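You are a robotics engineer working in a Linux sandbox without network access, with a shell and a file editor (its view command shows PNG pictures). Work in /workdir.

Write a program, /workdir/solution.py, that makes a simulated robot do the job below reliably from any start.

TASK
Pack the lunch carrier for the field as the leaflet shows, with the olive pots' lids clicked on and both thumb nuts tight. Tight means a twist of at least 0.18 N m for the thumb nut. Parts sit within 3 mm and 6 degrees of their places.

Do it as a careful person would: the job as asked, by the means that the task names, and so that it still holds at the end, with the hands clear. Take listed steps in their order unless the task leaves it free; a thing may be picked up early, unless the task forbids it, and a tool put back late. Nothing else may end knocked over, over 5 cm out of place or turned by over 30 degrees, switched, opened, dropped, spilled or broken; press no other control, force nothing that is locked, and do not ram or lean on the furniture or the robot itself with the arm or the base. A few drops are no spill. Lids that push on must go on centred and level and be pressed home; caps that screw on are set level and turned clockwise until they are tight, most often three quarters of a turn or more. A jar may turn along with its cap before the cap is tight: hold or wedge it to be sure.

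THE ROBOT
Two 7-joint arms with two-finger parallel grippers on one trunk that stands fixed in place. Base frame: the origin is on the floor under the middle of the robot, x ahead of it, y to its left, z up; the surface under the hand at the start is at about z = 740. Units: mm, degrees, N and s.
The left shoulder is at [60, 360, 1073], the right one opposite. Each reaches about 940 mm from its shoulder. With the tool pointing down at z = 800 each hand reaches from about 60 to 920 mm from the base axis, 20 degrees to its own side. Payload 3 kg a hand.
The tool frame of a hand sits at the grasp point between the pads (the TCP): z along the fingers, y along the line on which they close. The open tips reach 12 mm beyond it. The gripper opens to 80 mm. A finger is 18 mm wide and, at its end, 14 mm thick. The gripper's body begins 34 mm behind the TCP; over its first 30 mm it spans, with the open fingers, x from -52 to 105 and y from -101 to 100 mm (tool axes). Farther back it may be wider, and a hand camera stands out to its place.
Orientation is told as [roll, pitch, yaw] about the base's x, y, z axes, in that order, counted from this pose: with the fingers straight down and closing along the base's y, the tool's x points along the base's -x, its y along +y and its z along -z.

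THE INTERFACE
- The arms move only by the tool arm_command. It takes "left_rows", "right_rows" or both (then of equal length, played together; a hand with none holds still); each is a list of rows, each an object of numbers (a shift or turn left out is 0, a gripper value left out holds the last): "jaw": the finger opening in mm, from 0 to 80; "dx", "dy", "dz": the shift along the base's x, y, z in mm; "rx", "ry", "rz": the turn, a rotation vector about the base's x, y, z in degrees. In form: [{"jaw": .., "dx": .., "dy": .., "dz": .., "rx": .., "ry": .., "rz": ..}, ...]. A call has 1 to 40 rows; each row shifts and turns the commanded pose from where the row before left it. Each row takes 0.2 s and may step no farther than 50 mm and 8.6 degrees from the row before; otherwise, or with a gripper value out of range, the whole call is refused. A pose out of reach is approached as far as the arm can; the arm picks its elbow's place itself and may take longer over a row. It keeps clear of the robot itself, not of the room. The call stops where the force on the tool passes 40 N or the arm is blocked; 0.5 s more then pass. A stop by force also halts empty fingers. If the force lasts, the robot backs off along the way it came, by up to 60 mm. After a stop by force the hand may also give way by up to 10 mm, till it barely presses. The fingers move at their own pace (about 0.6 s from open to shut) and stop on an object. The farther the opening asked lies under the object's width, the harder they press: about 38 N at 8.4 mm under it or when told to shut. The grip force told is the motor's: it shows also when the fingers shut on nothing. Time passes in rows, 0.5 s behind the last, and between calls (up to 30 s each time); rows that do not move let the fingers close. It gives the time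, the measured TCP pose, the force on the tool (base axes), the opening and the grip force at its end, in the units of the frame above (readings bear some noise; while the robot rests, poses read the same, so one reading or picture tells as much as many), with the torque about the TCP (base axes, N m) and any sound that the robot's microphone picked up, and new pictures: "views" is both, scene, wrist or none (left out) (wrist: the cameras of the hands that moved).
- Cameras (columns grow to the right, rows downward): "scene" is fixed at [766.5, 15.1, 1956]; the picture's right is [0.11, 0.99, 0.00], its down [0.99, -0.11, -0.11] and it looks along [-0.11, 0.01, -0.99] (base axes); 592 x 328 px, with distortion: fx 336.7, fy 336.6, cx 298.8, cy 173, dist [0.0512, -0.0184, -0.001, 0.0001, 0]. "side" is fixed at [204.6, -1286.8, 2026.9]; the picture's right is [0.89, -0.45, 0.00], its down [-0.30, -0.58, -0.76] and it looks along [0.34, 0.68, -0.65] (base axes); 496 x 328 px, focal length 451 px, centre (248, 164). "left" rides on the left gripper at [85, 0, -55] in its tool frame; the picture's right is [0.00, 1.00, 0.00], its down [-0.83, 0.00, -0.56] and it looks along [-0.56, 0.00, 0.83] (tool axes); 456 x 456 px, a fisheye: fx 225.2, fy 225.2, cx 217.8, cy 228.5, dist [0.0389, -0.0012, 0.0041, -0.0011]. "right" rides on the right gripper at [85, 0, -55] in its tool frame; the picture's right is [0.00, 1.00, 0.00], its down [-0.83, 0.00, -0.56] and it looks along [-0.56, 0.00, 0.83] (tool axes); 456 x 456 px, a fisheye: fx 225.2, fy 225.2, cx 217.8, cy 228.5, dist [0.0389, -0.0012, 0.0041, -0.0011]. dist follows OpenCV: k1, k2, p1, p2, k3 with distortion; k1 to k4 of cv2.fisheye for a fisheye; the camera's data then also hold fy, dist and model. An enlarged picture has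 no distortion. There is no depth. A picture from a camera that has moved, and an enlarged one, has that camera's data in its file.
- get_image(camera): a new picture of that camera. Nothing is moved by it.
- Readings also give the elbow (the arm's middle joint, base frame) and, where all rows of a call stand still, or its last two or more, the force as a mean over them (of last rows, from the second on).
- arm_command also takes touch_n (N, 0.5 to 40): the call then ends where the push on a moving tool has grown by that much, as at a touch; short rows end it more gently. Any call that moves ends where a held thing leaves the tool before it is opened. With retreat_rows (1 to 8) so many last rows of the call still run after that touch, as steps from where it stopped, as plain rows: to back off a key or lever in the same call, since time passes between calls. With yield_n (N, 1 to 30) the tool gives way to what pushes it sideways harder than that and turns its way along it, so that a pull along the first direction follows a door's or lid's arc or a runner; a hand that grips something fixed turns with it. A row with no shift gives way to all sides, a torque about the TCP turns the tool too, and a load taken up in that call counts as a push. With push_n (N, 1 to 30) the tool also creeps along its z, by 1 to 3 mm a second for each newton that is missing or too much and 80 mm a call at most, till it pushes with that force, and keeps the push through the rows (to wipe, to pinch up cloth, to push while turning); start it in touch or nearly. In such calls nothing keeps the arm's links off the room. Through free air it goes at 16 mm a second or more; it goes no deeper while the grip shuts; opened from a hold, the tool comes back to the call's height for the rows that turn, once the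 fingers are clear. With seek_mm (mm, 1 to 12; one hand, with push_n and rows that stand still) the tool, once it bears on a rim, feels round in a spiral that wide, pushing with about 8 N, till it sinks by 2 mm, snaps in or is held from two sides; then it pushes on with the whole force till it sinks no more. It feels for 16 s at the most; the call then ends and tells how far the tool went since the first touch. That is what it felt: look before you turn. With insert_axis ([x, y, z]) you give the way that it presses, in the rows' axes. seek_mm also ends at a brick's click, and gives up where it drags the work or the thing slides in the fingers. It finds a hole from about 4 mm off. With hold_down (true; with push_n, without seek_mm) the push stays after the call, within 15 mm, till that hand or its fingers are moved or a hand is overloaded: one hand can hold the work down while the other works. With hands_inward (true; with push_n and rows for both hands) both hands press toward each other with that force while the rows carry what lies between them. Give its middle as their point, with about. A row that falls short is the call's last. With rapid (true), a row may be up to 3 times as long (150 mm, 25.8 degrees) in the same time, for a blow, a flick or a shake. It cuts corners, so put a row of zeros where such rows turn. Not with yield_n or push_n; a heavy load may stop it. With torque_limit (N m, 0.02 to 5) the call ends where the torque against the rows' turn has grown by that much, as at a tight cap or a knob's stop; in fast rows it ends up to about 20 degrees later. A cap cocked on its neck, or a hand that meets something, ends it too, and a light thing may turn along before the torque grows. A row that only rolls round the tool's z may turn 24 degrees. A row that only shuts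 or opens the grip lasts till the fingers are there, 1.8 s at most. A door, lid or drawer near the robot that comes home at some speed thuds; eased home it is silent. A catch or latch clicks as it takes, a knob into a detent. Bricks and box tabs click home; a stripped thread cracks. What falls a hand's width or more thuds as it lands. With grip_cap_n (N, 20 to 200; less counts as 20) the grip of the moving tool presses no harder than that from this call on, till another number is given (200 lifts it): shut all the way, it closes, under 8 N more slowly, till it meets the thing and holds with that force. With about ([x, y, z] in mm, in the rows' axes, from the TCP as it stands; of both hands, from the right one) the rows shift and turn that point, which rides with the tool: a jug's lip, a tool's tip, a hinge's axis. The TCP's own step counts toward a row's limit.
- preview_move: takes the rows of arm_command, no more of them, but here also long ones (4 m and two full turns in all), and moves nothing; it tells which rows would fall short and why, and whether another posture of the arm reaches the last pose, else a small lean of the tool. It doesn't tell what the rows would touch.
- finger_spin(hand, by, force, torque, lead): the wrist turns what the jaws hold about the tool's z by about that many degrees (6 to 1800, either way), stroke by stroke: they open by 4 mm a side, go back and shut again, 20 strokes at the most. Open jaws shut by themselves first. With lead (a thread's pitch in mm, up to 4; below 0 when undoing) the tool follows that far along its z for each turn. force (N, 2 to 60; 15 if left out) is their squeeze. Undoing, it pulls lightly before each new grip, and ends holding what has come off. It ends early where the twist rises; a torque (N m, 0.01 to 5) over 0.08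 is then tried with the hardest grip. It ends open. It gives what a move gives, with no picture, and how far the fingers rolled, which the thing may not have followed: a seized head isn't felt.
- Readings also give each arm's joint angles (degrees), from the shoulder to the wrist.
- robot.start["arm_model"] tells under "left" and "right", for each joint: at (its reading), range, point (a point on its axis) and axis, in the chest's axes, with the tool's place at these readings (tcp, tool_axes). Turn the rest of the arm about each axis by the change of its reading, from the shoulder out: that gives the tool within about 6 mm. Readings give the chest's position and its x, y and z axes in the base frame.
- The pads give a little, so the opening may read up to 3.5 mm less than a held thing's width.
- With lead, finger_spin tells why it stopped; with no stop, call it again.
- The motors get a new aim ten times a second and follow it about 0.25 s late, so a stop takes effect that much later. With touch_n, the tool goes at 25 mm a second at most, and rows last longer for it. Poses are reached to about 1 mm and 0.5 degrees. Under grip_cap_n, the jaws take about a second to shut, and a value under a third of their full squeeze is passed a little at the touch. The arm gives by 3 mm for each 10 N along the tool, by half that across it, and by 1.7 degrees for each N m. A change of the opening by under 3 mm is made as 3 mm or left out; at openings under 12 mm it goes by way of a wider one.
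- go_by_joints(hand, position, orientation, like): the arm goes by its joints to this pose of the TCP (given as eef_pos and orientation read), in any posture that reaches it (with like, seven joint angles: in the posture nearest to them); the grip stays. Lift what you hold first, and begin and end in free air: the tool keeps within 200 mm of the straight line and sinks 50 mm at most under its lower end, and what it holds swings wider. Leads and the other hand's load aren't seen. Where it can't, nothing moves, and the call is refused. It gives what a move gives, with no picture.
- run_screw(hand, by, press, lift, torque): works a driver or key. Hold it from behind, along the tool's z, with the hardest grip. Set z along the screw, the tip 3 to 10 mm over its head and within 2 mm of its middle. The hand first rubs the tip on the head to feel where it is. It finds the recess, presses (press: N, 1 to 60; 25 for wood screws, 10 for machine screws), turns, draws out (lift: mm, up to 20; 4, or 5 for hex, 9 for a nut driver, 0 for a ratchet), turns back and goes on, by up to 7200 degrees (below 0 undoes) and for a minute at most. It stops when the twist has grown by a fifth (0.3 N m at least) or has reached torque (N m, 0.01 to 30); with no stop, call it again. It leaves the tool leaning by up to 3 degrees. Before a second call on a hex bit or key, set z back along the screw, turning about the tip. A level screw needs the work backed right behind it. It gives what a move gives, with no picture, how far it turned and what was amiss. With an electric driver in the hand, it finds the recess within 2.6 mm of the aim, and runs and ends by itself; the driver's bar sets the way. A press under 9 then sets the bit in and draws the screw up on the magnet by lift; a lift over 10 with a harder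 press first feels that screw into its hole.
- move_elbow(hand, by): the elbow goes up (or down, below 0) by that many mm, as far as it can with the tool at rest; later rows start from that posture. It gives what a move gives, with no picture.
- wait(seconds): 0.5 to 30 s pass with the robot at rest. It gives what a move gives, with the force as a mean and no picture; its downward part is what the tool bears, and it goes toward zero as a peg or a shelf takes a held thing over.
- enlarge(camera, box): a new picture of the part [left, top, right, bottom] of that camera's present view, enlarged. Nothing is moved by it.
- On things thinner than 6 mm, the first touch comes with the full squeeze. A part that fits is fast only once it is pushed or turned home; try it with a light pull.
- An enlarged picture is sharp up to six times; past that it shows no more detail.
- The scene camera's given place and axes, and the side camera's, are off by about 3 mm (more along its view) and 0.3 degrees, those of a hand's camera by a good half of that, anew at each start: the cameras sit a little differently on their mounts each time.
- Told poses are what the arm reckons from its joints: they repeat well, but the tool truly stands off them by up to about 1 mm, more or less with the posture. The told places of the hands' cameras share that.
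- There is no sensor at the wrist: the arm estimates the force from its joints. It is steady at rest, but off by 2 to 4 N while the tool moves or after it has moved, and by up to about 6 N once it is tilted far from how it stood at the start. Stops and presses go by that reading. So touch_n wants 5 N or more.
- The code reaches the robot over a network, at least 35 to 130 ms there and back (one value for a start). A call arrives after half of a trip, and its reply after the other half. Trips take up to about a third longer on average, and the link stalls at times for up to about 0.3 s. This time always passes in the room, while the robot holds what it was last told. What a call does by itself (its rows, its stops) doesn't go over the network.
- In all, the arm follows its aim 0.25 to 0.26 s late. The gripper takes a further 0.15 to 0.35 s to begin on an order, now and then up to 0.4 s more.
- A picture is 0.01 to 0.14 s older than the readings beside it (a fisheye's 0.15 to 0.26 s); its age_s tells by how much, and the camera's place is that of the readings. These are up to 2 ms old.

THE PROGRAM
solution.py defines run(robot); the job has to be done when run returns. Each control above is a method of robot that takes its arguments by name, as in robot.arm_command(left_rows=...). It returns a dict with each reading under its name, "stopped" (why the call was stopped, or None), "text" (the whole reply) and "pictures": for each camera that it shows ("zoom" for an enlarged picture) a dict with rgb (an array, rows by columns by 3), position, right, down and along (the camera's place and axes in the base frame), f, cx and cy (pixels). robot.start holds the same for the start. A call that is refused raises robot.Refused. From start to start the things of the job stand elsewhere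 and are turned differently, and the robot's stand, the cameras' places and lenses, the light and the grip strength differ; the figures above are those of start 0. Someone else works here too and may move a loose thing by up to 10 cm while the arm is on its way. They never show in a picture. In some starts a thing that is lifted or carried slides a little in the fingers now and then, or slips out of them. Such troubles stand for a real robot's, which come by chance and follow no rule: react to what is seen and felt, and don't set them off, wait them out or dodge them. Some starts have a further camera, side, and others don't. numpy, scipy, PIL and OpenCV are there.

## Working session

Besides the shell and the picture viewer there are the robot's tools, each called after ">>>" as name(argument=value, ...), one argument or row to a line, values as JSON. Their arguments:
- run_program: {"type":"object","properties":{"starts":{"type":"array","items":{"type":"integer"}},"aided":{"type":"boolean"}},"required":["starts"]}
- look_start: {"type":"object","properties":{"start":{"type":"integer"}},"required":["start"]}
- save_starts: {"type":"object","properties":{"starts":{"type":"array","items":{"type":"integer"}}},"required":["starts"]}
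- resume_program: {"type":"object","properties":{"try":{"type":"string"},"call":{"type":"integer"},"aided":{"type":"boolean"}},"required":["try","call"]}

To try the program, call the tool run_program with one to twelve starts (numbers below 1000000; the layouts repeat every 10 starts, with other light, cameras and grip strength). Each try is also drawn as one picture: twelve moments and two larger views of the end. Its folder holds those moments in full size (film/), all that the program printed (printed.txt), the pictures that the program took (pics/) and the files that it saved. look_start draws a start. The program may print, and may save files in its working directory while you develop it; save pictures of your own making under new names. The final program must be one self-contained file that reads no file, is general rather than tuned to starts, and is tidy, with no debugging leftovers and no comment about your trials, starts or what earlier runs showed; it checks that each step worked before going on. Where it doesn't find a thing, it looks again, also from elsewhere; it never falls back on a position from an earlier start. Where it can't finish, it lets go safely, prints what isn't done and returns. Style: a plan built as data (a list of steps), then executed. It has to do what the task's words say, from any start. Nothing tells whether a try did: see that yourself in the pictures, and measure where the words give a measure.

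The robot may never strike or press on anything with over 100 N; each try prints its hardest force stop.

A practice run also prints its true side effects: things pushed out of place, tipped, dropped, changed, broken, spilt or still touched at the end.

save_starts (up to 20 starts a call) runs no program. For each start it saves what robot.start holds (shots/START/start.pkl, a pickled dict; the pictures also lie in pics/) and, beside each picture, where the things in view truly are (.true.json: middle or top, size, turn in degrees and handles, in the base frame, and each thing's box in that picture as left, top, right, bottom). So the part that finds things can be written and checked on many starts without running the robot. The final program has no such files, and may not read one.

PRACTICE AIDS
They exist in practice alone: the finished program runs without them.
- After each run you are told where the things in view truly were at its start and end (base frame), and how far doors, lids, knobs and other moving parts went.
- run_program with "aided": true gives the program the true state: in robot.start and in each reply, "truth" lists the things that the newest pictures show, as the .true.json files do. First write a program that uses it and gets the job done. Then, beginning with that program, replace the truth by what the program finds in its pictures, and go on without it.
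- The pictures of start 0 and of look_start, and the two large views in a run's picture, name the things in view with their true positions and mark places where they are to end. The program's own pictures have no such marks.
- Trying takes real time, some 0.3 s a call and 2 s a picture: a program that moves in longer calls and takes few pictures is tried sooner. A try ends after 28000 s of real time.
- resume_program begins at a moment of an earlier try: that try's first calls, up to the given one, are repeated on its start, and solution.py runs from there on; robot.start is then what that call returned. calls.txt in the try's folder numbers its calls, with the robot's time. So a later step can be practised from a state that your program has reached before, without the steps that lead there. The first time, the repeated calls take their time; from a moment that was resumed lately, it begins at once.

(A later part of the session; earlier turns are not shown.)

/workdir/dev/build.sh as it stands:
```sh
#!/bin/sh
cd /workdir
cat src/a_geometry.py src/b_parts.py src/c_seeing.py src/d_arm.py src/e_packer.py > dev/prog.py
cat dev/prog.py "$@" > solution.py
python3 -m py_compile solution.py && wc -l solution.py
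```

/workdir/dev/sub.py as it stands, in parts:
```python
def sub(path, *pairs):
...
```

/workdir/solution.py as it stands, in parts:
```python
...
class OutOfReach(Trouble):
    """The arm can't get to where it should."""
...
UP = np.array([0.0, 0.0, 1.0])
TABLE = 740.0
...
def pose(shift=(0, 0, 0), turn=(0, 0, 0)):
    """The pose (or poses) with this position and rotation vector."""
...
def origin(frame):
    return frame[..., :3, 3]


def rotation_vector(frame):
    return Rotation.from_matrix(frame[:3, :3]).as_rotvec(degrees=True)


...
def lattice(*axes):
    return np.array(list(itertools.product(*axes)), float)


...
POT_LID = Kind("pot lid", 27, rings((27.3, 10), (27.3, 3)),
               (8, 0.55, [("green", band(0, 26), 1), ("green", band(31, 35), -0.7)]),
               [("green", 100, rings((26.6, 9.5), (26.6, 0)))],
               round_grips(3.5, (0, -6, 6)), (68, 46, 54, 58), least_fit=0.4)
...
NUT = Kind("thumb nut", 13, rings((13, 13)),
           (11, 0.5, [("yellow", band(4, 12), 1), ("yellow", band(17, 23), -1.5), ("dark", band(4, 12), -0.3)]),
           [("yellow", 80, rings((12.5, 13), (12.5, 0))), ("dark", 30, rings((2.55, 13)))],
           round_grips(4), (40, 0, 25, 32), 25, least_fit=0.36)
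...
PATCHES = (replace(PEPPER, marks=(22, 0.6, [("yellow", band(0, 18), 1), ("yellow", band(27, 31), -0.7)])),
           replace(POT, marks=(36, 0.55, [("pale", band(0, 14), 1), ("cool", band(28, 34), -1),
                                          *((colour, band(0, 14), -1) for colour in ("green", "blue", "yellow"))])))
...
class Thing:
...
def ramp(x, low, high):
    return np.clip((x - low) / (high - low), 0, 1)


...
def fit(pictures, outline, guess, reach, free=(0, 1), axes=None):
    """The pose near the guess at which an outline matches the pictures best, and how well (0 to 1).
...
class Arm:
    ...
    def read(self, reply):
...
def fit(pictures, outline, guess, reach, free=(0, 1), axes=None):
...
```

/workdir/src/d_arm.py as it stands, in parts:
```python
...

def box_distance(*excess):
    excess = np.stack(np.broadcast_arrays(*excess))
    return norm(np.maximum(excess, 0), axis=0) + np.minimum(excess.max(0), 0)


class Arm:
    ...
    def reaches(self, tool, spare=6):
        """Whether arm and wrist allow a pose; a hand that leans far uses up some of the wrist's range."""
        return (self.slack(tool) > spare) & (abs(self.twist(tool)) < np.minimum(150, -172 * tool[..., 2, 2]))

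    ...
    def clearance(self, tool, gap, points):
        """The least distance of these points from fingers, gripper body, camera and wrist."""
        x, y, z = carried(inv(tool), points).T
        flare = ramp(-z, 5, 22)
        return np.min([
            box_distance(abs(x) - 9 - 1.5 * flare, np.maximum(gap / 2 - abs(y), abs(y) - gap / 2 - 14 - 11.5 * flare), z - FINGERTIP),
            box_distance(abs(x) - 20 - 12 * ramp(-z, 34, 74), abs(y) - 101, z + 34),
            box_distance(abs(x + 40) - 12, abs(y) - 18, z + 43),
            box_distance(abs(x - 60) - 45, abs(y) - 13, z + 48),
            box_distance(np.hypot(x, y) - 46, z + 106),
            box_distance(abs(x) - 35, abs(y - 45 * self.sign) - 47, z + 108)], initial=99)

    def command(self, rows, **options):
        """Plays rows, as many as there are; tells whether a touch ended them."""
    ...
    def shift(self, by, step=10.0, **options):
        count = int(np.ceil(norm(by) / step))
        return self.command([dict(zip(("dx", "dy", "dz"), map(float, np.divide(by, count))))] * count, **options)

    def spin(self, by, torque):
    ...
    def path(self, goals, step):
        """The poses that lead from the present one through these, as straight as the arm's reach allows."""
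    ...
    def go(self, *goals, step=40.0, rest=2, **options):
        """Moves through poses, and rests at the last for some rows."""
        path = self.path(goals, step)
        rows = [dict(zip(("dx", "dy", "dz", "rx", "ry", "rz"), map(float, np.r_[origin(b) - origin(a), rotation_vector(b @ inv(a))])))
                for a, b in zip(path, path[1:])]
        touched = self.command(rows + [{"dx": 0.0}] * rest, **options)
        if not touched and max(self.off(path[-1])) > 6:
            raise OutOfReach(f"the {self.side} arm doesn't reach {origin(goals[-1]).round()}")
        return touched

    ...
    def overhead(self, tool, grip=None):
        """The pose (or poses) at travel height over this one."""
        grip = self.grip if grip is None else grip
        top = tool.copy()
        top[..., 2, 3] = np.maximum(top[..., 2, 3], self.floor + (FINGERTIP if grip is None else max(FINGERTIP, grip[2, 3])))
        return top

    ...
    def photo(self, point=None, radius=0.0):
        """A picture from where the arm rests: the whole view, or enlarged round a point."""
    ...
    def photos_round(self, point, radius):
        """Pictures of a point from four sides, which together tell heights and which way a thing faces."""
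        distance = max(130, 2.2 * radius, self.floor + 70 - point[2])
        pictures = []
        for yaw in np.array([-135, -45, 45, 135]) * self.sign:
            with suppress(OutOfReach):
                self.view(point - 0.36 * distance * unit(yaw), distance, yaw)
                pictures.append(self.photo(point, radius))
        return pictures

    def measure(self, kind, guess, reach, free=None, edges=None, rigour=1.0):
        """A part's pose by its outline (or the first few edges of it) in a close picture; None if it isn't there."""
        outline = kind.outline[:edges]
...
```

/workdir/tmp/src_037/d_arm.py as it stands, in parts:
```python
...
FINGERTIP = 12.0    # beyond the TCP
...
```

```bash
cd /workdir; sed -n 1,360p src/e_packer.py
```

```text
# ---------------------------------------------------------------------------------------- the plan

@dataclass(frozen=True)
class Step:
    action: str             # a method of Packer
    hand: str
    name: str = ""          # of the part that it deals with
    kind: Kind = None
    on: str = "frame"       # the packed part that takes it
    at: tuple = (0, 0, 0)   # its seat on that part (x to the right, y ahead); for a slide, where the carrier goes
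    within: float = 2.0     # how closely it has to sit; for a slide, how far from its first place it may end


# The carrier is slid to where both hands reach all of a tin, and back before the last tin is filled.
WORK_PLACE = (760, 0, TABLE)
END_PLACE = (780, 6, TABLE)
PLAN = [
    Step("survey", "left"),
    Step("calibrate", "right", "right stud"),
    Step("calibrate", "left", "left stud"),
    Step("put", "left", "red tin", RED_TIN, at=(0, 0, 5), within=2.8),
    Step("slide", "left", "red tin", at=WORK_PLACE, within=150),
    Step("put", "left", "far right pepper", PEPPER, "red tin", (26, 26, 7)),
    Step("put", "left", "far left pepper", PEPPER, "red tin", (-26, 26, 7)),
    Step("put", "left", "near right pepper", PEPPER, "red tin", (26, -26, 7)),
    Step("put", "left", "near left pepper", PEPPER, "red tin", (-26, -26, 7)),
    Step("put", "right", "blue tin", BLUE_TIN, at=(0, 0, 55), within=2.8),
    Step("put", "right", "left pot", POT, "blue tin", (-31.5, 0, 7)),
    Step("put", "right", "right pot", POT, "blue tin", (31.5, 0, 7)),
    Step("put", "right", "left pot's lid", POT_LID, "left pot", (0, 0, 22), within=2.8),
    Step("press", "right", "left pot's lid"),
    Step("put", "right", "right pot's lid", POT_LID, "right pot", (0, 0, 22), within=2.8),
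    Step("press", "right", "right pot's lid"),
    Step("centre", "right", "left pot's lid", POT_LID, "blue tin", (-31.5, 0, 28)),
    Step("centre", "right", "right pot's lid", POT_LID, "blue tin", (31.5, 0, 28)),
    Step("put", "left", "cream tin", CREAM_TIN, at=(0, 0, 105), within=2.8),
    Step("slide", "left", "cream tin", at=END_PLACE, within=40),
    Step("put", "right", "bread", BREAD, "cream tin", (0, 0, 7)),
    Step("put", "right", "carrier lid", COVER, "cream tin", (0, 0, 50)),
    Step("put", "left", "handle", HANDLE, at=(0, 0, 178), within=2.8),
    Step("put", "left", "left nut", NUT, "left stud", (0, 0, NUT_SEAT)),
    Step("tighten", "left", "left nut"),
    Step("put", "right", "right nut", NUT, "right stud", (0, 0, NUT_SEAT)),
    Step("tighten", "right", "right nut"),
]

TRIES = 8
TORQUE = 0.26       # N m, at which spinning a nut ends
TIGHT = 0.22        # N m that a nut then has to hold: the 0.18 asked for, and a margin for the reading
LOOKOUTS = (740, 650, 560)  # how far ahead the hands go to look over the table
FAR_LOOKOUT = 880           # and their cameras, to look behind the carrier
SEARCH = [0 * UP] * 2 + [radius * unit(137.5 * i) for i, radius in enumerate(np.linspace(0.9, 2.2, 9))]
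FINGERTIP_GRIPS = [(lean_cost(pitch), hand_pose(POT_LID.height * UP, 0, pitch) @ pose((9 * np.sign(pitch), 0, -FINGERTIP)))
                   for pitch in LEANS]


# ---------------------------------------------------------------------------------------- the work

class Packer:
    """Keeps track of where things are and carries out the steps."""

    def __init__(self, robot):
        self.robot = robot
        self.arms = {side: Arm(robot, side) for side in ("left", "right")}
        self.loose = []         # things seen on the table
        self.first_seen = []    # the same, before anything was moved
        self.packed = {}        # the carrier's parts by name
        self.home = None        # where the carrier stood at first
        self.dismissed = []     # where patches of colour turned out to be no fallen part
        self.doubted = 0 * UP   # where a close look last missed a part; if it is found there again, that look was wrong

    def do(self, step):
        for _ in range(TRIES):
            try:
                return getattr(self, step.action)(self.use(self.arms[step.hand]), step)
            except (Trouble, self.robot.Refused) as trouble:
                print(f"{step.action} {step.name}: {trouble}")
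                self.let_go()
        raise Trouble(f"gave up on: {step.action} {step.name}")

    def use(self, arm):
        """Makes an arm ready for work: the other one gives way, and this one is unwound if need be."""
        self.other(arm).park()
        if arm.wound > 90:
            arm.park()
        return arm

    def nearer_arm(self, thing):
        return min(self.arms.values(), key=lambda arm: apart(arm.shoulder, thing.place))

    def other(self, arm):
        return self.arms["right" if arm.side == "left" else "left"]

    def let_go(self):
        """Puts whatever is held down on the table and takes the hands up."""
        for arm, _ in itertools.product(self.arms.values(), range(3)):
            try:
                if arm.grip is not None:
                    self.set_down(arm, arm.place)
                if arm.held:
                    self.release(arm)
                arm.rise()
            except (Trouble, self.robot.Refused) as trouble:
                print(f"letting go: {trouble}")

    # Finding things

    def wanted(self, kind):
        """How many parts of a kind are still to be packed."""
        return len({step.name for step in PLAN if step.kind is kind} - set(self.packed))

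    def known(self, kind):
        return [t for t in self.loose if t.kind.name == kind.name]

    def missing(self, kind):
        """Whether a part of this kind is unaccounted for, after a close look at the patches that might be it."""
        for patch in [t for t in self.known(kind) if t.kind in PATCHES]:
            self.find_again(self.use(self.nearer_arm(patch)), patch)
        self.loose = [t for t in self.loose if t.kind not in PATCHES]
        return len(self.known(kind)) < self.wanted(kind)

    @staticmethod
    def scan(arm, kinds):
        """The things of these kinds that the hand's camera shows on the table, and the picture."""
        picture = arm.photo()
        middle = np.r_[picture.eye[:2] + 70 * unit(bearing(arm.place - picture.eye))[:2], TABLE]
        wood = wood_tone(picture)
        found = [f for kind in kinds for f in spot(picture, wood, kind, middle, 0.7 * (picture.eye[2] - TABLE))]
        things = []
        for _, thing in sorted(found, key=lambda f: (f[1].kind in PATCHES, -f[0])):
            kind = thing.kind
            if picture.shows(thing.body()).mean() > 0.9 and all(t.room(thing.place) > 0.5 * kind.radius for t in things):
                thing.pose, score = (thing.pose, 1) if kind in PATCHES else fit([picture], kind.outline, thing.pose, 12, kind.freedom)
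                if score > kind.least_fit:
                    things.append(thing)
        return things, picture

    def behind_carrier(self, eye, thing):
        if not self.packed:
            return False
        top = max(t.place[2] + t.kind.height for t in self.packed.values() if t.kind is not STUD or thing.kind in PATCHES)
        sight = np.linspace(thing.place, thing.place + (eye - thing.place) * (top - TABLE) / (eye[2] - TABLE), 12)
        return self.packed["frame"].room(sight).min() < 5

    def explained(self, thing):
        """Whether it is only a patch of colour on something else."""
        return thing.kind in PATCHES and (thing.place[0] > FAR_LOOKOUT
                                          or any(apart(place, thing.place) < 8 for place in self.dismissed)
                                          or any(t.room(thing.place) < 8 for t in self.loose if t.kind.name != thing.kind.name))

    def refresh(self, arm):
        """Brings the list of loose things up to date with what the hand's camera shows."""
        kinds = [kind for kind in KINDS if self.wanted(kind) or not self.packed]
        lacking = [kind.name for kind in kinds if self.packed and sum(t.kind is kind for t in self.loose) < self.wanted(kind)]
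        things, picture = self.scan(arm, kinds + [kind for kind in (*PATCHES, FALLEN_HANDLE) if kind.name in lacking])
        things = [t for t in things if not self.behind_carrier(picture.eye, t) and not self.explained(t)]
        self.loose = things + [old for old in self.loose
                               if (apart(old.place, picture.eye) > 90 or self.behind_carrier(picture.eye, old))
                               and all(t.room(old.place) > 0.5 * old.kind.radius for t in things)]

    def look_round(self, arm, x):
        for hand in (self.other(arm), arm):
            self.use(hand)
            for y in (370, 120):
                hand.rise()
                hand.go(hand_pose((x, y * hand.sign, 1080), 0), rest=3)
                self.refresh(hand)

    def search(self, arm, kind):
        """Looks over the table from more and more places, until no part of this kind is missing; tells if none is."""
        for x in LOOKOUTS:
            if self.missing(kind):
                self.look_round(arm, x)
        for hand, y in itertools.product((self.other(arm), arm), (70, 330)):
            if self.missing(kind):
                self.use(hand).view(np.array([FAR_LOOKOUT, y * hand.sign, TABLE]), 320)
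                self.refresh(hand)
        complete = not self.missing(kind)
        self.use(arm)
        return complete

    def find(self, arm, kind):
        """Measures the loose thing of a kind that is handiest; gives the arm that is to take it and the thing."""
        for _ in range(5):
            if not self.known(kind):
                self.search(arm, kind)
            if not self.known(kind):
                break
            thing = min(self.known(kind), key=lambda t: apart(t.place, self.packed["frame"].place))
            taker = self.use(arm if arm.serves(thing.place, kind.radius) else self.nearer_arm(thing))
            thing = self.find_again(taker, thing)
            if thing:
                return taker, thing
        raise Trouble(f"no {kind.name} is to be found")

    def find_again(self, arm, thing):
        """A loose thing as measured from straight above or, in case of glare, aslant; None if it is no longer there."""
        for slant in (0, -70):
            arm.view(thing.place + [slant, 0, 0], 290)
            self.refresh(arm)
            for seen in [t for t in self.known(thing.kind) if apart(t.place, thing.place) < 25]:
                self.loose.remove(seen)
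                found = self.examine(arm, seen) if self.may_have_tumbled(seen) else self.measure_loose(arm, seen)
                if found:
                    self.loose.append(found)
                    return found
        self.dismissed.append(thing.place)
        return None

    def may_have_tumbled(self, thing):
        return (any(kind.name == thing.kind.name for kind in PATCHES)
                and all(apart(t.place, thing.place) > 8 for t in self.first_seen if t.kind is thing.kind))

    @staticmethod
    def measure_loose(arm, thing):
        found = arm.measure(thing.kind, thing.pose, 12)
        return None if found is None else Thing(thing.kind, found)

    def examine(self, arm, thing):
        """A small stray part as it shows from all sides; None if it isn't there."""
        pictures = arm.photos_round(thing.place + thing.kind.height / 2 * UP, thing.kind.radius + 20)
        thing, score = self.match(pictures, thing.kind, [upright(thing.place, bearing(thing.pose[:3, 0]))])
        return thing if score > thing.kind.least_fit * (1 if thing.on_table else 1.3) else None

    def seek_on_carrier(self, arm, step):
        """A part that has fallen into the carrier, on top of it or on to its rods; None if there is none."""
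        kind, middle = step.kind, at_height(self.packed["frame"].pose, origin(self.seat(step))[2])
        if kind.eared:
            ears = 0.8 * kind.height * UP
            crooked = pose(ears, [*lattice([0], (-24, -8, 0, 8, 24), [0]), (-24, 0, 0), (24, 0, 0)]) @ pose(-ears)
            hanging = [raised(crooked, z) for z in np.arange(10, self.entry_height(kind, middle), 12)]
            guesses = np.concatenate([upright(0 * UP, np.arange(-80, 81, 10)), *hanging])
        else:
            span = 80 if kind is NUT else 20 if kind.radius > 50 else 40
            guesses = pose(lattice(np.arange(-span, span + 1, 20), np.arange(-40, 41, 20), (0, -22) if kind in (NUT, POT_LID) else [0]))
        thing, score = self.match(arm.photos_round(origin(middle) + kind.height * UP, 105), kind, middle @ guesses)
        if kind.radius < 40 and not kind.eared:
            return self.examine(arm, thing)
        return thing if score > 1.3 * thing.kind.least_fit else None

    def match(self, pictures, kind, guesses):
        """What looks most like an unpacked part of this kind near one of these poses, upright or fallen, and its score."""
        def rating(found, score):
            return score * all(apart(t.place, origin(found)) > 20 for t in self.packed.values() if t.kind.name == kind.name)

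        level = Thing(kind, guesses[0]).on_table
        matches = []
        for form in [form for form in KINDS + FALLEN if form.name == kind.name and form is not FALLEN_HANDLE]:
            turns = upright(0 * UP, np.arange(0, 360, 30 if form.fold == 1 else 360))
            free = form.freedom if level or form.fold <= 2 else (0, 1, 2)
            fits = [fit(pictures, form.outline, guess @ turn, 14, free) for guess in guesses for turn in turns]
            found, score = max(fits, key=lambda f: rating(*f))
            free = form.freedom if level else (0, 1, 2, 5) if form.fold == 1 else range(6 if form.eared else 5)
            for reach in (10, 5, 2):
                closer = fit(pictures, form.outline, found, reach, free, found @ pose(0.8 * form.height * UP))
                found, score = max(closer, (found, score), key=lambda f: rating(*f))
            matches.append((Thing(form, found), rating(found, score)))
        return max(matches, key=lambda m: m[1])

    def move_carrier(self, motion):
        for thing in self.packed.values():
            thing.pose = motion @ thing.pose

    def measure_packed(self, arm, thing, reach=10):
        """Where a part of the carrier stands now, from straight above; None if it isn't about where it was."""
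        kind = thing.kind
        arm.view(thing.place + kind.height * UP, 90 + 2 * kind.radius)
        found = arm.measure(kind, thing.pose, reach, (0, 1), edges=1 if kind.eared else None)
        if found is None and kind is STUD:
            nut = arm.measure(NUT, raised(thing.pose, NUT_SEAT), reach)
            return None if nut is None else raised(nut, -NUT_SEAT)
        return found

    def locate(self, arm, name):
        """Measures a packed part where it stands now; if it has moved, the carrier as well."""
        thing = self.packed[name]
        found = None if thing.kind is FRAME else self.measure_packed(arm, thing)
        if found is None or apart(origin(found), thing.place) > 1.5:
            self.locate_carrier(arm)
            if thing.kind in (FRAME, STUD):
                return
            found = self.measure_packed(arm, thing) if found is None else upright(origin(found), bearing(thing.pose[:3, 0]))
        if found is None:
            raise Trouble(f"the {name} isn't where it should be")
        thing.pose = found

    def locate_carrier(self, arm):
        """Measures the carrier by its two studs."""
        studs = [self.packed["left stud"], self.packed["right stud"]]
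        for _ in range(3):
            left, right = (self.measure_packed(arm, stud) for stud in studs)
            if left is not None and right is not None and abs(apart(origin(left), origin(right)) - 2 * STUD_OFFSET) < 2:
                carrier = upright(origin(left + right) / 2, bearing(origin(right - left)))
                return self.move_carrier(carrier @ inv(self.packed["frame"].pose))
            self.look_for_carrier(arm)
        raise Trouble("the carrier is not to be found")

    def look_for_carrier(self, arm):
        """Seeks the carrier far and wide by its uppermost rim, and its yaw by the metal that stands out from it."""
        top = [t for t in self.packed.values() if t.kind.radius > 60 and t.kind.eared][-1]
        for reach in (110, 20):
            arm.view(top.place, 330)
            picture = arm.photo()
            found, _ = fit([picture], top.kind.outline[:1], top.pose, reach)
            self.move_carrier(found @ inv(top.pose))
        yaw = ear_yaw(picture, wood_tone(picture), top.place + top.kind.height * UP)
        self.move_carrier(top.pose @ upright(0 * UP, wrap(yaw - bearing(top.pose[:3, 0]), 180)) @ inv(top.pose))

    # Choosing how to hold things

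    def obstacles(self, skip=None):
        """Points of all other things, and of a fence behind the farthest parts, where the leaflet stands."""
        fence = lattice([0], np.arange(-600, 601, 8), TABLE + np.array([20, 60, 100]))
        fence[:, 0] = np.max([np.where(abs(fence[:, 1] - t.place[1]) < 200, t.place[0] + t.kind.radius + 15, 880)
                              for t in self.first_seen + self.loose], axis=0)
        return np.concatenate([fence] + [t.body() for t in [*self.loose, *self.packed.values()] if t is not skip])

    def choose_grip(self, arm, kind, grips, stations, skip=None, least=-2):
        """The grip with the most room at all stations (pose, jaw opening), and the part's pose to go with it at each."""
        points = self.obstacles(skip)
        turns = upright((0, 0, 0), np.arange(0, 360, 360 / kind.fold))
        best, choice = least, None
        for cost, grip in sorted(grips, key=lambda g: g[0]):
            merit, poses, twist = 6 - cost, [], 0
            for station, gap in stations:
                if merit <= best:
                    break
                tools = station @ turns @ grip
                near = points[(apart(points, origin(station)) < 130 + kind.radius) & (points[:, 2] > origin(tools)[0, 2] - 20)]
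                possible = arm.reaches(tools) & arm.reaches(arm.overhead(tools, grip), 3 if origin(station)[2] > TABLE + 2 else -15)
                room = np.array([min(arm.clearance(t, gap, near), 9) if ok else -99 for t, ok in zip(tools, possible)])
                i = np.argmax(room - 0.002 * abs(arm.twist(tools) - twist))
                merit, twist = min(merit, room[i] - cost), arm.twist(tools[i])
                poses.append(station @ turns[i])
            if merit > best:
                best, choice = merit, (grip, *poses)
        if choice is None:
            raise NoRoom(f"there is no room to handle the {kind.name}")
        return choice

    def any_grip(self, arm, thing):
        """A way to hold a thing where it is, a makeshift if need be: its kind as held, the grip and its pose to go with it."""
        ways = [(thing.kind, thing.kind.grips)]
        ways += [(replace(thing.kind, jaws=jaws, tipped=None), grips) for grips, jaws in MAKESHIFTS.get(thing.kind, ())]
        for least, (kind, grips) in itertools.product((1, -2), ways):
            with suppress(Trouble):
                return kind, *self.choose_grip(arm, kind, grips, [(thing.pose, Thing(kind, thing.pose).opening)], thing, least)
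        raise NoRoom(f"there is no room to take the {thing.kind.name}")

    def carrier_track(self):
        """The frame at places along the way that it is slid."""
        frame = self.packed["frame"]
        return [Thing(FRAME, pose(way) @ frame.pose) for way in np.linspace(0 * UP, WORK_PLACE - frame.place, 5)]

    def free_poses(self, kind, near, arms):
        """Poses on the table for a part, clear of the others and in reach of these arms; the best first."""
        seen = np.concatenate([t.footprint() for t in self.first_seen])
        low, high = seen.min(0), seen.max(0)
        places = lattice(np.arange(low[0], high[0], 12), np.arange(low[1], high[1], 12), [TABLE])
```

```bash
cd /workdir; sed -n 361,720p src/e_packer.py
```

```text
        places = places[np.all([arm.serves(places) for arm in arms], axis=0)]
        costs = 0.1 * apart(places, near) - 0.3 * np.min([t.room(places) for t in self.carrier_track()], axis=0).clip(max=100)
        rated = []
        for yaw in np.arange(0, 360 / kind.fold, 45):
            points = places[:, None] + Thing(kind, upright((0, 0, 0), yaw)).footprint()
            room = np.min([t.room(points) for t in self.loose] + [t.room(points) - 10 for t in self.carrier_track()], axis=(0, 2))
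            fine = (room > 6) & ((points[..., :2] >= low[:2]) & (points[..., :2] <= high[:2])).all((1, 2))
            rated += [(cost, upright(place, yaw)) for place, cost in zip(places[fine], (costs - room.clip(max=35))[fine])]
        return [place for _, place in sorted(rated, key=lambda r: r[0])]

    def free_place(self, arm, near, arms, grip):
        """A free pose on the table where the held part can be let go from this grip, and the first arm can take it again."""
        kind = arm.held
        for place in self.free_poses(kind, near, arms)[:240:3]:
            with suppress(Trouble):
                place = self.choose_grip(arm, kind, [(0, grip)], [(place, max(kind.jaws[2:]))])[1]
                self.choose_grip(arms[0], kind, kind.grips, [(place, kind.jaws[0])])
                return place
        raise Trouble(f"there is no free place for the {kind.name}")

    # Handling things

    def take(self, arm, thing, grip):
        """Grips a thing where it stands, after a last look that it is still there."""
        kind, tool = thing.kind, thing.pose @ grip
        arm.travel(tool)
        arm.sounds = ""
        arm.jaw(thing.opening)
        arm.descend(thing.pose @ raised(grip, 30))
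        if thing in self.loose and kind in KINDS and apart(thing.place, self.doubted) > 2:
            seen = arm.measure(kind, thing.pose, 8, rigour=0.65)
            if seen is None or apart(origin(seen), thing.place) > 5.5:
                self.doubted = thing.place
                raise Trouble(f"the {kind.name} has been moved")
        arm.descend(tool)
        arm.settle(tool)
        arm.jaw(kind.jaws[1], grip_cap_n=kind.squeeze)
        if not arm.holds(kind):
            arm.jaw(thing.opening)
            raise Trouble(f"the fingers haven't got the {kind.name}")
        arm.held = kind

    def pick(self, arm, thing, grip):
        """Takes a thing to carry it; one that hangs crooked on the rods is set level."""
        self.take(arm, thing, grip)
        self.loose = [t for t in self.loose if t is not thing]
        arm.grip = grip
        if thing.kind.eared and thing.pose[2, 2] < 0.9999:
            top = thing.kind.height * UP
            arm.settle(upright(carried(thing.pose, top) - top, bearing(thing.pose[:3, 0])) @ grip)

    def carry(self, arm, place):
        """Brings the held part over a pose, as low as the things on the way allow: straight, or from the carrier's front."""
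        def lowest(tool):
            near = points[apart(points, origin(tool)) < 180]
            under = near[Thing(arm.held, tool @ inv(arm.grip)).room(near) < 10]
            levels = under[:, 2].max(initial=TABLE) + arm.grip[2, 3] + np.arange(18, 220, 10)
            return next((z for z in levels if arm.clearance(at_height(tool, z), arm.gap, near) > 6), levels[-1])

        tops = [t.footprint() + t.kind.height * UP for t in [*self.loose, *self.packed.values()]]
        points = np.concatenate([self.obstacles(), *tops])
        goal = at_height(place @ arm.grip, arm.place[2])
        front = pose((self.packed["frame"].place[0] - 130 - origin(goal)[0], 0, 0)) @ goal
        paths = [arm.path(goals, 25) for goals in ([goal], [front, goal])]
        path, heights = min(((path, maximum_filter1d([lowest(tool) for tool in path], 3)) for path in paths),
                            key=lambda choice: norm(choice[1] - TABLE - arm.grip[2, 3]))
        arm.shift(np.clip(heights[0] - arm.place[2], 5, 50) * UP)
        arm.go(*map(at_height, path, heights))

    @staticmethod
    def entry_height(kind, seat):
        """How far over its seat a part is still clear of what guides it there."""
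        if not kind.eared:
            return 25
        return TABLE + STUD_HEIGHT + 8 - (0 if kind is HANDLE else 43) - origin(seat)[2]

    def insert(self, arm, seat):
        """Lowers the held part into its seat, feeling round where it catches on the way."""
        kind = arm.held
        self.carry(arm, seat)
        arm.descend(raised(seat @ arm.grip, self.entry_height(kind, seat)))
        for shift in SEARCH:
            goal = pose(shift) @ seat @ arm.grip
            height = arm.place[2] - origin(goal)[2]
            arm.settle(raised(goal, height))
            arm.lower(height, 4)
            height = arm.place[2] - origin(goal)[2]
            if height < -2.8:
                raise Trouble(f"the {kind.name} meets nothing in its seat")
            if height < 1.8:
                return
            arm.shift(8 * UP)
        raise Trouble(f"the {kind.name} doesn't go into its seat")

    def release(self, arm):
        """Eases off, lets go and draws the fingers back. A nut stays pressed down, as it is only just on its stud."""
        kind, carried_here = arm.held, arm.grip is not None
        arm.held = arm.grip = None
        if carried_here and kind is not NUT:
            arm.shift(2 * UP)
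        arm.jaw(kind.jaws[3])
        arm.shift(-30 * arm.pose[:3, 2], step=5)
        arm.rise()

    def set_down(self, arm, near, arms=None):
        """Sets the held part down on a free place of the table."""
        kind, place = arm.held, self.free_place(arm, near, arms or [arm], arm.grip)
        self.carry(arm, place)
        arm.descend(raised(place @ arm.grip, 20))
        arm.lower(20, 12)
        self.release(arm)
        self.loose.append(Thing(kind, place))

    def stand_up(self, arm, near, arms):
        """Tips the held, fallen part well past its balance, just over the table, and lets it settle."""
        kind, grip = arm.held, arm.grip
        place = self.free_place(arm, near, arms, kind.tipped @ grip)
        self.carry(arm, place)
        arm.go(*(raised(place @ kind.tipped @ grip, height) for height in (60, 12)), step=20)
        arm.lower(12, 0)
        self.release(arm)
        arm.go(arm.overhead(place @ grip))
        self.loose.append(Thing(kind, place))

    def move_aside(self, arm, thing, near, arms):
        """Takes a thing to a free place of the table, and stands it up there if it has fallen and the grip allows."""
        thing.kind, grip, thing.pose = self.any_grip(arm, thing)
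        self.pick(arm, thing, grip)
        if thing.kind.tipped is None:
            self.set_down(arm, near, arms)
        else:
            self.stand_up(arm, near, arms)

    def drag(self, arm, thing, way):
        """Slides a thing over what it stands on."""
        _, grip, facing = self.any_grip(arm, thing)
        self.take(arm, Thing(thing.kind, facing), grip)
        arm.shift(way, step=4)
        self.release(arm)

    def drag_carrier(self, arm, goal):
        """Clears the carrier's way to a place and slides it there by its uppermost part."""
        way = goal - self.packed["frame"].place
        if norm(way) < 4:
            return
        for thing in list(self.loose):
            path = np.concatenate([thing.footprint() - share * way for share in (0.5, 0.75, 1)])
            if self.packed["frame"].room(path).min() < 4:
                self.clear_away(thing)
        self.drag(self.use(arm), [t for t in self.packed.values() if t.kind.eared or t.kind is COVER][-1], way)
        self.move_carrier(pose(way))
        self.locate_carrier(arm)

    def clear_away(self, thing):
        arm = self.use(self.nearer_arm(thing))
        found = self.find_again(arm, thing)
        if found is None:
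            raise Trouble(f"the {thing.kind.name} has been moved")
        self.move_aside(arm, found, found.place, [arm])

    def make_room(self, thing):
        """Clears away a thing that lies too close to the carrier, which is slid to the other side meanwhile."""
        self.let_go()
        stand = self.packed["frame"].place.copy()
        arm = self.arms["left" if thing.place[1] < stand[1] else "right"]
        self.drag_carrier(arm, stand + [0, 90 * arm.sign, 0])
        self.clear_away(thing)
        self.drag_carrier(arm, stand)

    def fetch(self, arm, step, thing=None):
        """Picks up the step's part (or this one) and gives its seat, turned to suit the grip.

        A part that this arm can't take straight to its seat is first brought to a handier place.
        """
        for _ in range(5):
            taker, thing = (arm, thing) if thing else self.find(arm, step.kind)
            grip = None
            if taker is arm and thing.kind is step.kind:
                with suppress(NoRoom):
                    stations = [(self.seat(step), max(step.kind.jaws[2:])), (thing.pose, thing.opening)]
                    grip, seat, thing.pose = self.choose_grip(arm, step.kind, step.kind.grips, stations, thing)
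            try:
                if grip is not None:
                    self.pick(arm, thing, grip)
                    return seat
                self.move_aside(taker, thing, arm.handy_place, [arm, taker])
            except NoRoom:
                if thing not in self.loose or self.packed["frame"].room(thing.place) > 80:
                    raise
                self.make_room(thing)
            thing = None
        raise Trouble(f"the {step.kind.name} can't be brought to its seat")

    # The steps

    def survey(self, arm, step):
        """Finds the parts on the table, and the frame among them."""
        for x in LOOKOUTS:
            self.look_round(arm, x)
            frames = [t for t in self.loose if t.kind is FRAME]
            if frames:
                break
        else:
            raise Trouble("the frame is not to be found")
        frame = self.find_again(self.use(self.arms["right"]), frames[0])
        if frame is None:
            raise Trouble("the frame has been moved")
        self.first_seen = [Thing(t.kind, t.pose) for t in self.loose]
        self.loose.remove(frame)
        self.home = frame.place.copy()
        carrier = upright(frame.place, wrap(bearing(frame.pose[:3, 0]) + 90, 180) - 90)
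        self.packed = {"frame": Thing(FRAME, carrier),
                       "left stud": Thing(STUD, carrier @ pose((-STUD_OFFSET, 0, 0))),
                       "right stud": Thing(STUD, carrier @ pose((STUD_OFFSET, 0, 0)))}

    def calibrate(self, arm, step):
        """Finds how the hand's camera sits on its mount, by looking at a stud from several sides."""
        stud = self.measure_packed(arm, self.packed[step.name])
        if stud is None:
            self.look_for_carrier(arm)
            raise Trouble("the stud isn't where it should be")
        tip = carried(stud, STUD_HEIGHT * UP)
        sightings = []
        for side, distance, pitch in ((95, 90, 0), (95, 130, 30), (95, 200, 0), (180, 230, 0), (180, 90, 0),
                                      (180, 130, 30), (265, 130, 30), (265, 200, 0), (265, 90, 0)):
            arm.view(tip, distance, bearing(tip - arm.shoulder) + side * arm.sign, (pitch, 15, 30))
            picture = arm.photo(tip, 15)
            seen, score = fit([picture], STUD.outline, stud, 10)
            if score > STUD.least_fit:
                sightings.append((arm.joints, picture, carried(seen, STUD_HEIGHT * UP)))
        if len(sightings) < 6:
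            raise Trouble("the stud is not to be made out")
        arm.calibrate(sightings, tip)

    def put(self, arm, step):
        """Brings a part to its seat, and sets it right until a look shows that it sits there."""
        stray = not self.search(arm, step.kind) and self.seek_on_carrier(arm, step)
        if stray and stray.kind is step.kind and norm(stray.place - origin(self.seat(step))) < step.within:
            return self.note_packed(step, self.look_at_seat(arm, step))
        if stray:
            self.move_aside(arm, stray, arm.handy_place, [arm])
        self.locate(arm, step.on)
        thing = None
        for _ in range(4):
            self.insert(arm, self.fetch(arm, step, thing))
            self.release(arm)
            thing = self.look_at_seat(arm, step)
            if apart(thing.place, origin(self.seat(step))) < step.within or "snap" in arm.sounds:
                return self.note_packed(step, thing)
            if not self.stands_inside(step):
                break
        raise Trouble(f"the {step.kind.name} doesn't stay in its place")

    def note_packed(self, step, thing):
        self.packed[step.name] = thing
        for arm in self.arms.values():
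            arm.floor = max(arm.floor, thing.place[2] + thing.kind.height + 16)

    def seat(self, step):
        return self.packed[step.on].pose @ pose(step.at)

    def stands_inside(self, step):
        """Whether the step's part goes into a tin, and so leaves what it stands on in view."""
        return step.at[2] + step.kind.height < self.packed[step.on].kind.height

    def look_at_seat(self, arm, step):
        """The step's part as it stands in or beside its seat."""
        if self.stands_inside(step):
            self.locate(arm, step.on)
        found = self.measure_packed(arm, Thing(step.kind, self.seat(step)))
        if found is None or apart(origin(found), origin(self.seat(step))) > step.within:
            self.locate_carrier(arm)
            found = self.measure_packed(arm, Thing(step.kind, self.seat(step)))
        if found is None:
            raise Trouble(f"the {step.kind.name} isn't in its seat")
        return Thing(step.kind, found)

    def slide(self, arm, step):
        """Slides the carrier over the table by the wall of its top tin."""
        self.locate(arm, step.name)
        goal = step.at - self.home
        self.drag_carrier(arm, self.home + goal * min(1, step.within / norm(goal)))

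    def press(self, arm, step):
        """Presses a pot's lid with the shut fingertips, harder and harder, until it snaps on."""
        lid = self.packed[step.name]
        if "snap" not in arm.sounds:
            grip, turned = self.choose_grip(arm, POT_LID, FINGERTIP_GRIPS, [(lid.pose, 0)], lid)
            arm.travel(turned @ grip)
            arm.jaw(0, grip_cap_n=20)
            arm.descend(raised(turned @ grip, 8))
            free = arm.force[2]
            arm.lower(8, 4)
            for _ in range(12):
                if "snap" in arm.sounds or arm.force[2] - free > 30:
                    break
                arm.shift(-2.5 * UP, step=1)
            arm.shift(35 * UP)
            arm.rise()
        if "snap" not in arm.sounds:
            raise Trouble("the lid hasn't snapped on")

    def centre(self, arm, step):
        """Looks whether a closed pot still stands in its seat, and nudges it back if not."""
        lid = self.packed[step.name] = self.look_at_seat(arm, step)
        way = origin(self.seat(step)) - lid.place
        if norm(way) > step.within:
            self.drag(arm, lid, way)
            raise Trouble("the pot had been pushed off its seat")

    def tighten(self, arm, step):
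        """Spins a nut down its stud until it is tight, in strokes that keep the fingers off the handle's bow."""
        nut = self.packed[step.name]
        self.locate(arm, step.name)
        bar = bearing(self.packed["frame"].pose[:3, 0])
        across = min((bar, bar + 180), key=lambda yaw: abs(arm.twist(hand_pose(nut.place, yaw))))

        def hand(turn):
            return hand_pose(nut.place + 16.5 * UP, across + turn)

        def stroke():
            arm.go(hand(48))
            return arm.spin(96, TORQUE)

        def look():
            arm.go(hand(0), rest=3)
            found = arm.measure(NUT, nut.pose, 6, (0, 1, 2))
            if found is None:
                raise Trouble("the nut isn't between the fingers")
            nut.pose = found

        arm.travel(hand(0))
        arm.jaw(NUT.jaws[0], grip_cap_n=200)
        arm.descend(hand(0))
        look()
        for _ in range(14):
            height = nut.place[2]
            resists = any(stroke() for _ in range(3))
            look()
            if nut.place[2] < TABLE + NUT_SEAT - 3.5 and (resists or nut.place[2] > height - 0.25):
                arm.go(hand(28))    # the pads slip on the nut's corners: the tries go round till they bear on flats
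                if any(arm.try_torque() > TIGHT for _ in range(7)):
                    return arm.rise()
        raise Trouble("the nut doesn't get tight")


def run(robot):
    packer = Packer(robot)
    left = list(PLAN)
    try:
        while left:
            packer.do(left[0])
            left.pop(0)
    except Trouble as trouble:
        print(trouble)
        print("Not done:", "; ".join(f"{step.action} {step.name}" for step in left))
    for arm in packer.arms.values():
        with suppress(Trouble, robot.Refused):
            arm.park()
```

```bash
cd /workdir; dev/build.sh; awk 'length>130{print FILENAME": "FNR": "length}' src/*.py; python3 - <<'E'
import ast,re,collections
src=open('solution.py').read()
t=ast.parse(src)
names=collections.Counter(re.findall(r'[A-Za-z_][A-Za-z_0-9]*',src))
for n in ast.walk(t):
    if isinstance(n,(ast.FunctionDef,ast.ClassDef)) and names[n.name]<2: print('unused def',n.name)
    if isinstance(n,ast.Name) and isinstance(n.ctx,ast.Store) and names[n.id]<2: print('unused name',n.id,n.lineno)
    if isinstance(n,ast.Attribute) and isinstance(n.ctx,ast.Store) and names[n.attr]<2: print('unused attr',n.attr,n.lineno)
    if isinstance(n,(ast.Import,ast.ImportFrom)):
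        for a in n.names:
            if names[a.asname or a.name]<2: print('unused import',a.name)
for f in ast.walk(t):
    if isinstance(f,ast.FunctionDef):
        st={n.id for n in ast.walk(f) if isinstance(n,ast.Name) and isinstance(n.ctx,ast.Store)}|{a.arg for a in f.args.args}
        ld={n.id for n in ast.walk(f) if isinstance(n,ast.Name) and isinstance(n.ctx,ast.Load)}
        u=st-ld-{'_','self'}
        if u: print(f.name,u)
E
```

```text
1490 solution.py
src/d_arm.py: 97: 134
src/d_arm.py: 161: 134
src/e_packer.py: 134: 134
src/e_packer.py: 236: 136
src/e_packer.py: 331: 132
unused def run
survey {'step'}
```

```bash
cd /workdir; cp -r src tmp/src_056; cd dev; python3 - <<'E'
from sub import sub
sub('d_arm.py',
('''            box_distance(abs(x) - 9 - 1.5 * flare, np.maximum(gap / 2 - abs(y), abs(y) - gap / 2 - 14 - 11.5 * flare), z - FINGERTIP),
''','''            box_distance(abs(x) - 9 - 1.5 * flare, np.maximum(-past_pad, past_pad - 14 - 11.5 * flare), z - FINGERTIP),
'''),
('''        flare = ramp(-z, 5, 22)
''','''        flare, past_pad = ramp(-z, 5, 22), abs(y) - gap / 2
'''),
('''        rows = [dict(zip(("dx", "dy", "dz", "rx", "ry", "rz"), map(float, np.r_[origin(b) - origin(a), rotation_vector(b @ inv(a))])))
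                for a, b in zip(path, path[1:])]
        touched = self.command(rows + [{"dx": 0.0}] * rest, **options)
''','''        rows = [row(origin(b) - origin(a), rotation_vector(b @ inv(a))) for a, b in zip(path, path[1:])]
        touched = self.command(rows + [row(0 * UP)] * rest, **options)
'''),
('''        return self.command([dict(zip(("dx", "dy", "dz"), map(float, np.divide(by, count))))] * count, **options)
''','''        return self.command([row(np.divide(by, count))] * count, **options)
'''),
('''def box_distance(*excess):
''','''def row(shift, turn=()):
    return dict(zip(("dx", "dy", "dz", "rx", "ry", "rz"), map(float, (*shift, *turn))))


def box_distance(*excess):
'''),
('''                pictures.append(self.photo(point, radius))
        return pictures
''','''                pictures.append(self.photo(point, radius))
        if not pictures:
            raise OutOfReach(f"the {self.side} camera can't get near {np.round(point)}")
        return pictures
'''))
sub('e_packer.py',
('''                thing.pose, score = (thing.pose, 1) if kind in PATCHES else fit([picture], kind.outline, thing.pose, 12, kind.freedom)
                if score > kind.least_fit:
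''','''                score = 1
                if kind not in PATCHES:
                    thing.pose, score = fit([picture], kind.outline, thing.pose, 12, kind.freedom)
                if score > kind.least_fit:
'''),
('''            guesses = pose(lattice(np.arange(-span, span + 1, 20), np.arange(-40, 41, 20), (0, -22) if kind in (NUT, POT_LID) else [0]))
''','''            levels = (0, -22) if kind in (NUT, POT_LID) else [0]
            guesses = pose(lattice(np.arange(-span, span + 1, 20), np.arange(-40, 41, 20), levels))
'''),
('''                possible = arm.reaches(tools) & arm.reaches(arm.overhead(tools, grip), 3 if origin(station)[2] > TABLE + 2 else -15)
''','''                spare = -15 if Thing(kind, station).on_table else 3
                possible = arm.reaches(tools) & arm.reaches(arm.overhead(tools, grip), spare)
'''))
E
cd ..; dev/build.sh; awk 'length>130{print FILENAME": "FNR": "length}' src/*.py; grep -n -i -E "trial|start [0-9]|debug|earlier run|open\(|pickle" solution.py
```

```text
1499 solution.py
482:            trials = span * lattice(*[steps] * len(free))
484:            score = sum((picture.contrast(shade, edge + np.tensordot(trials, motion, 1), width * normal)
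486:            change = trials[np.argmax(score - 0.1 * norm(trials, axis=1) / span)]
```

```bash
cd /workdir; sed -i 's/\btrials\b/changes/g' src/c_seeing.py; grep -n "changes" src/c_seeing.py; dev/build.sh; cp -r src tmp/src_057
```

```text
59:        Without a shade: how much more the picture changes across the edge than along it.
161:            changes = span * lattice(*[steps] * len(free))
163:            score = sum((picture.contrast(shade, edge + np.tensordot(changes, motion, 1), width * normal)
165:            change = changes[np.argmax(score - 0.1 * norm(changes, axis=1) / span)]
1499 solution.py
```

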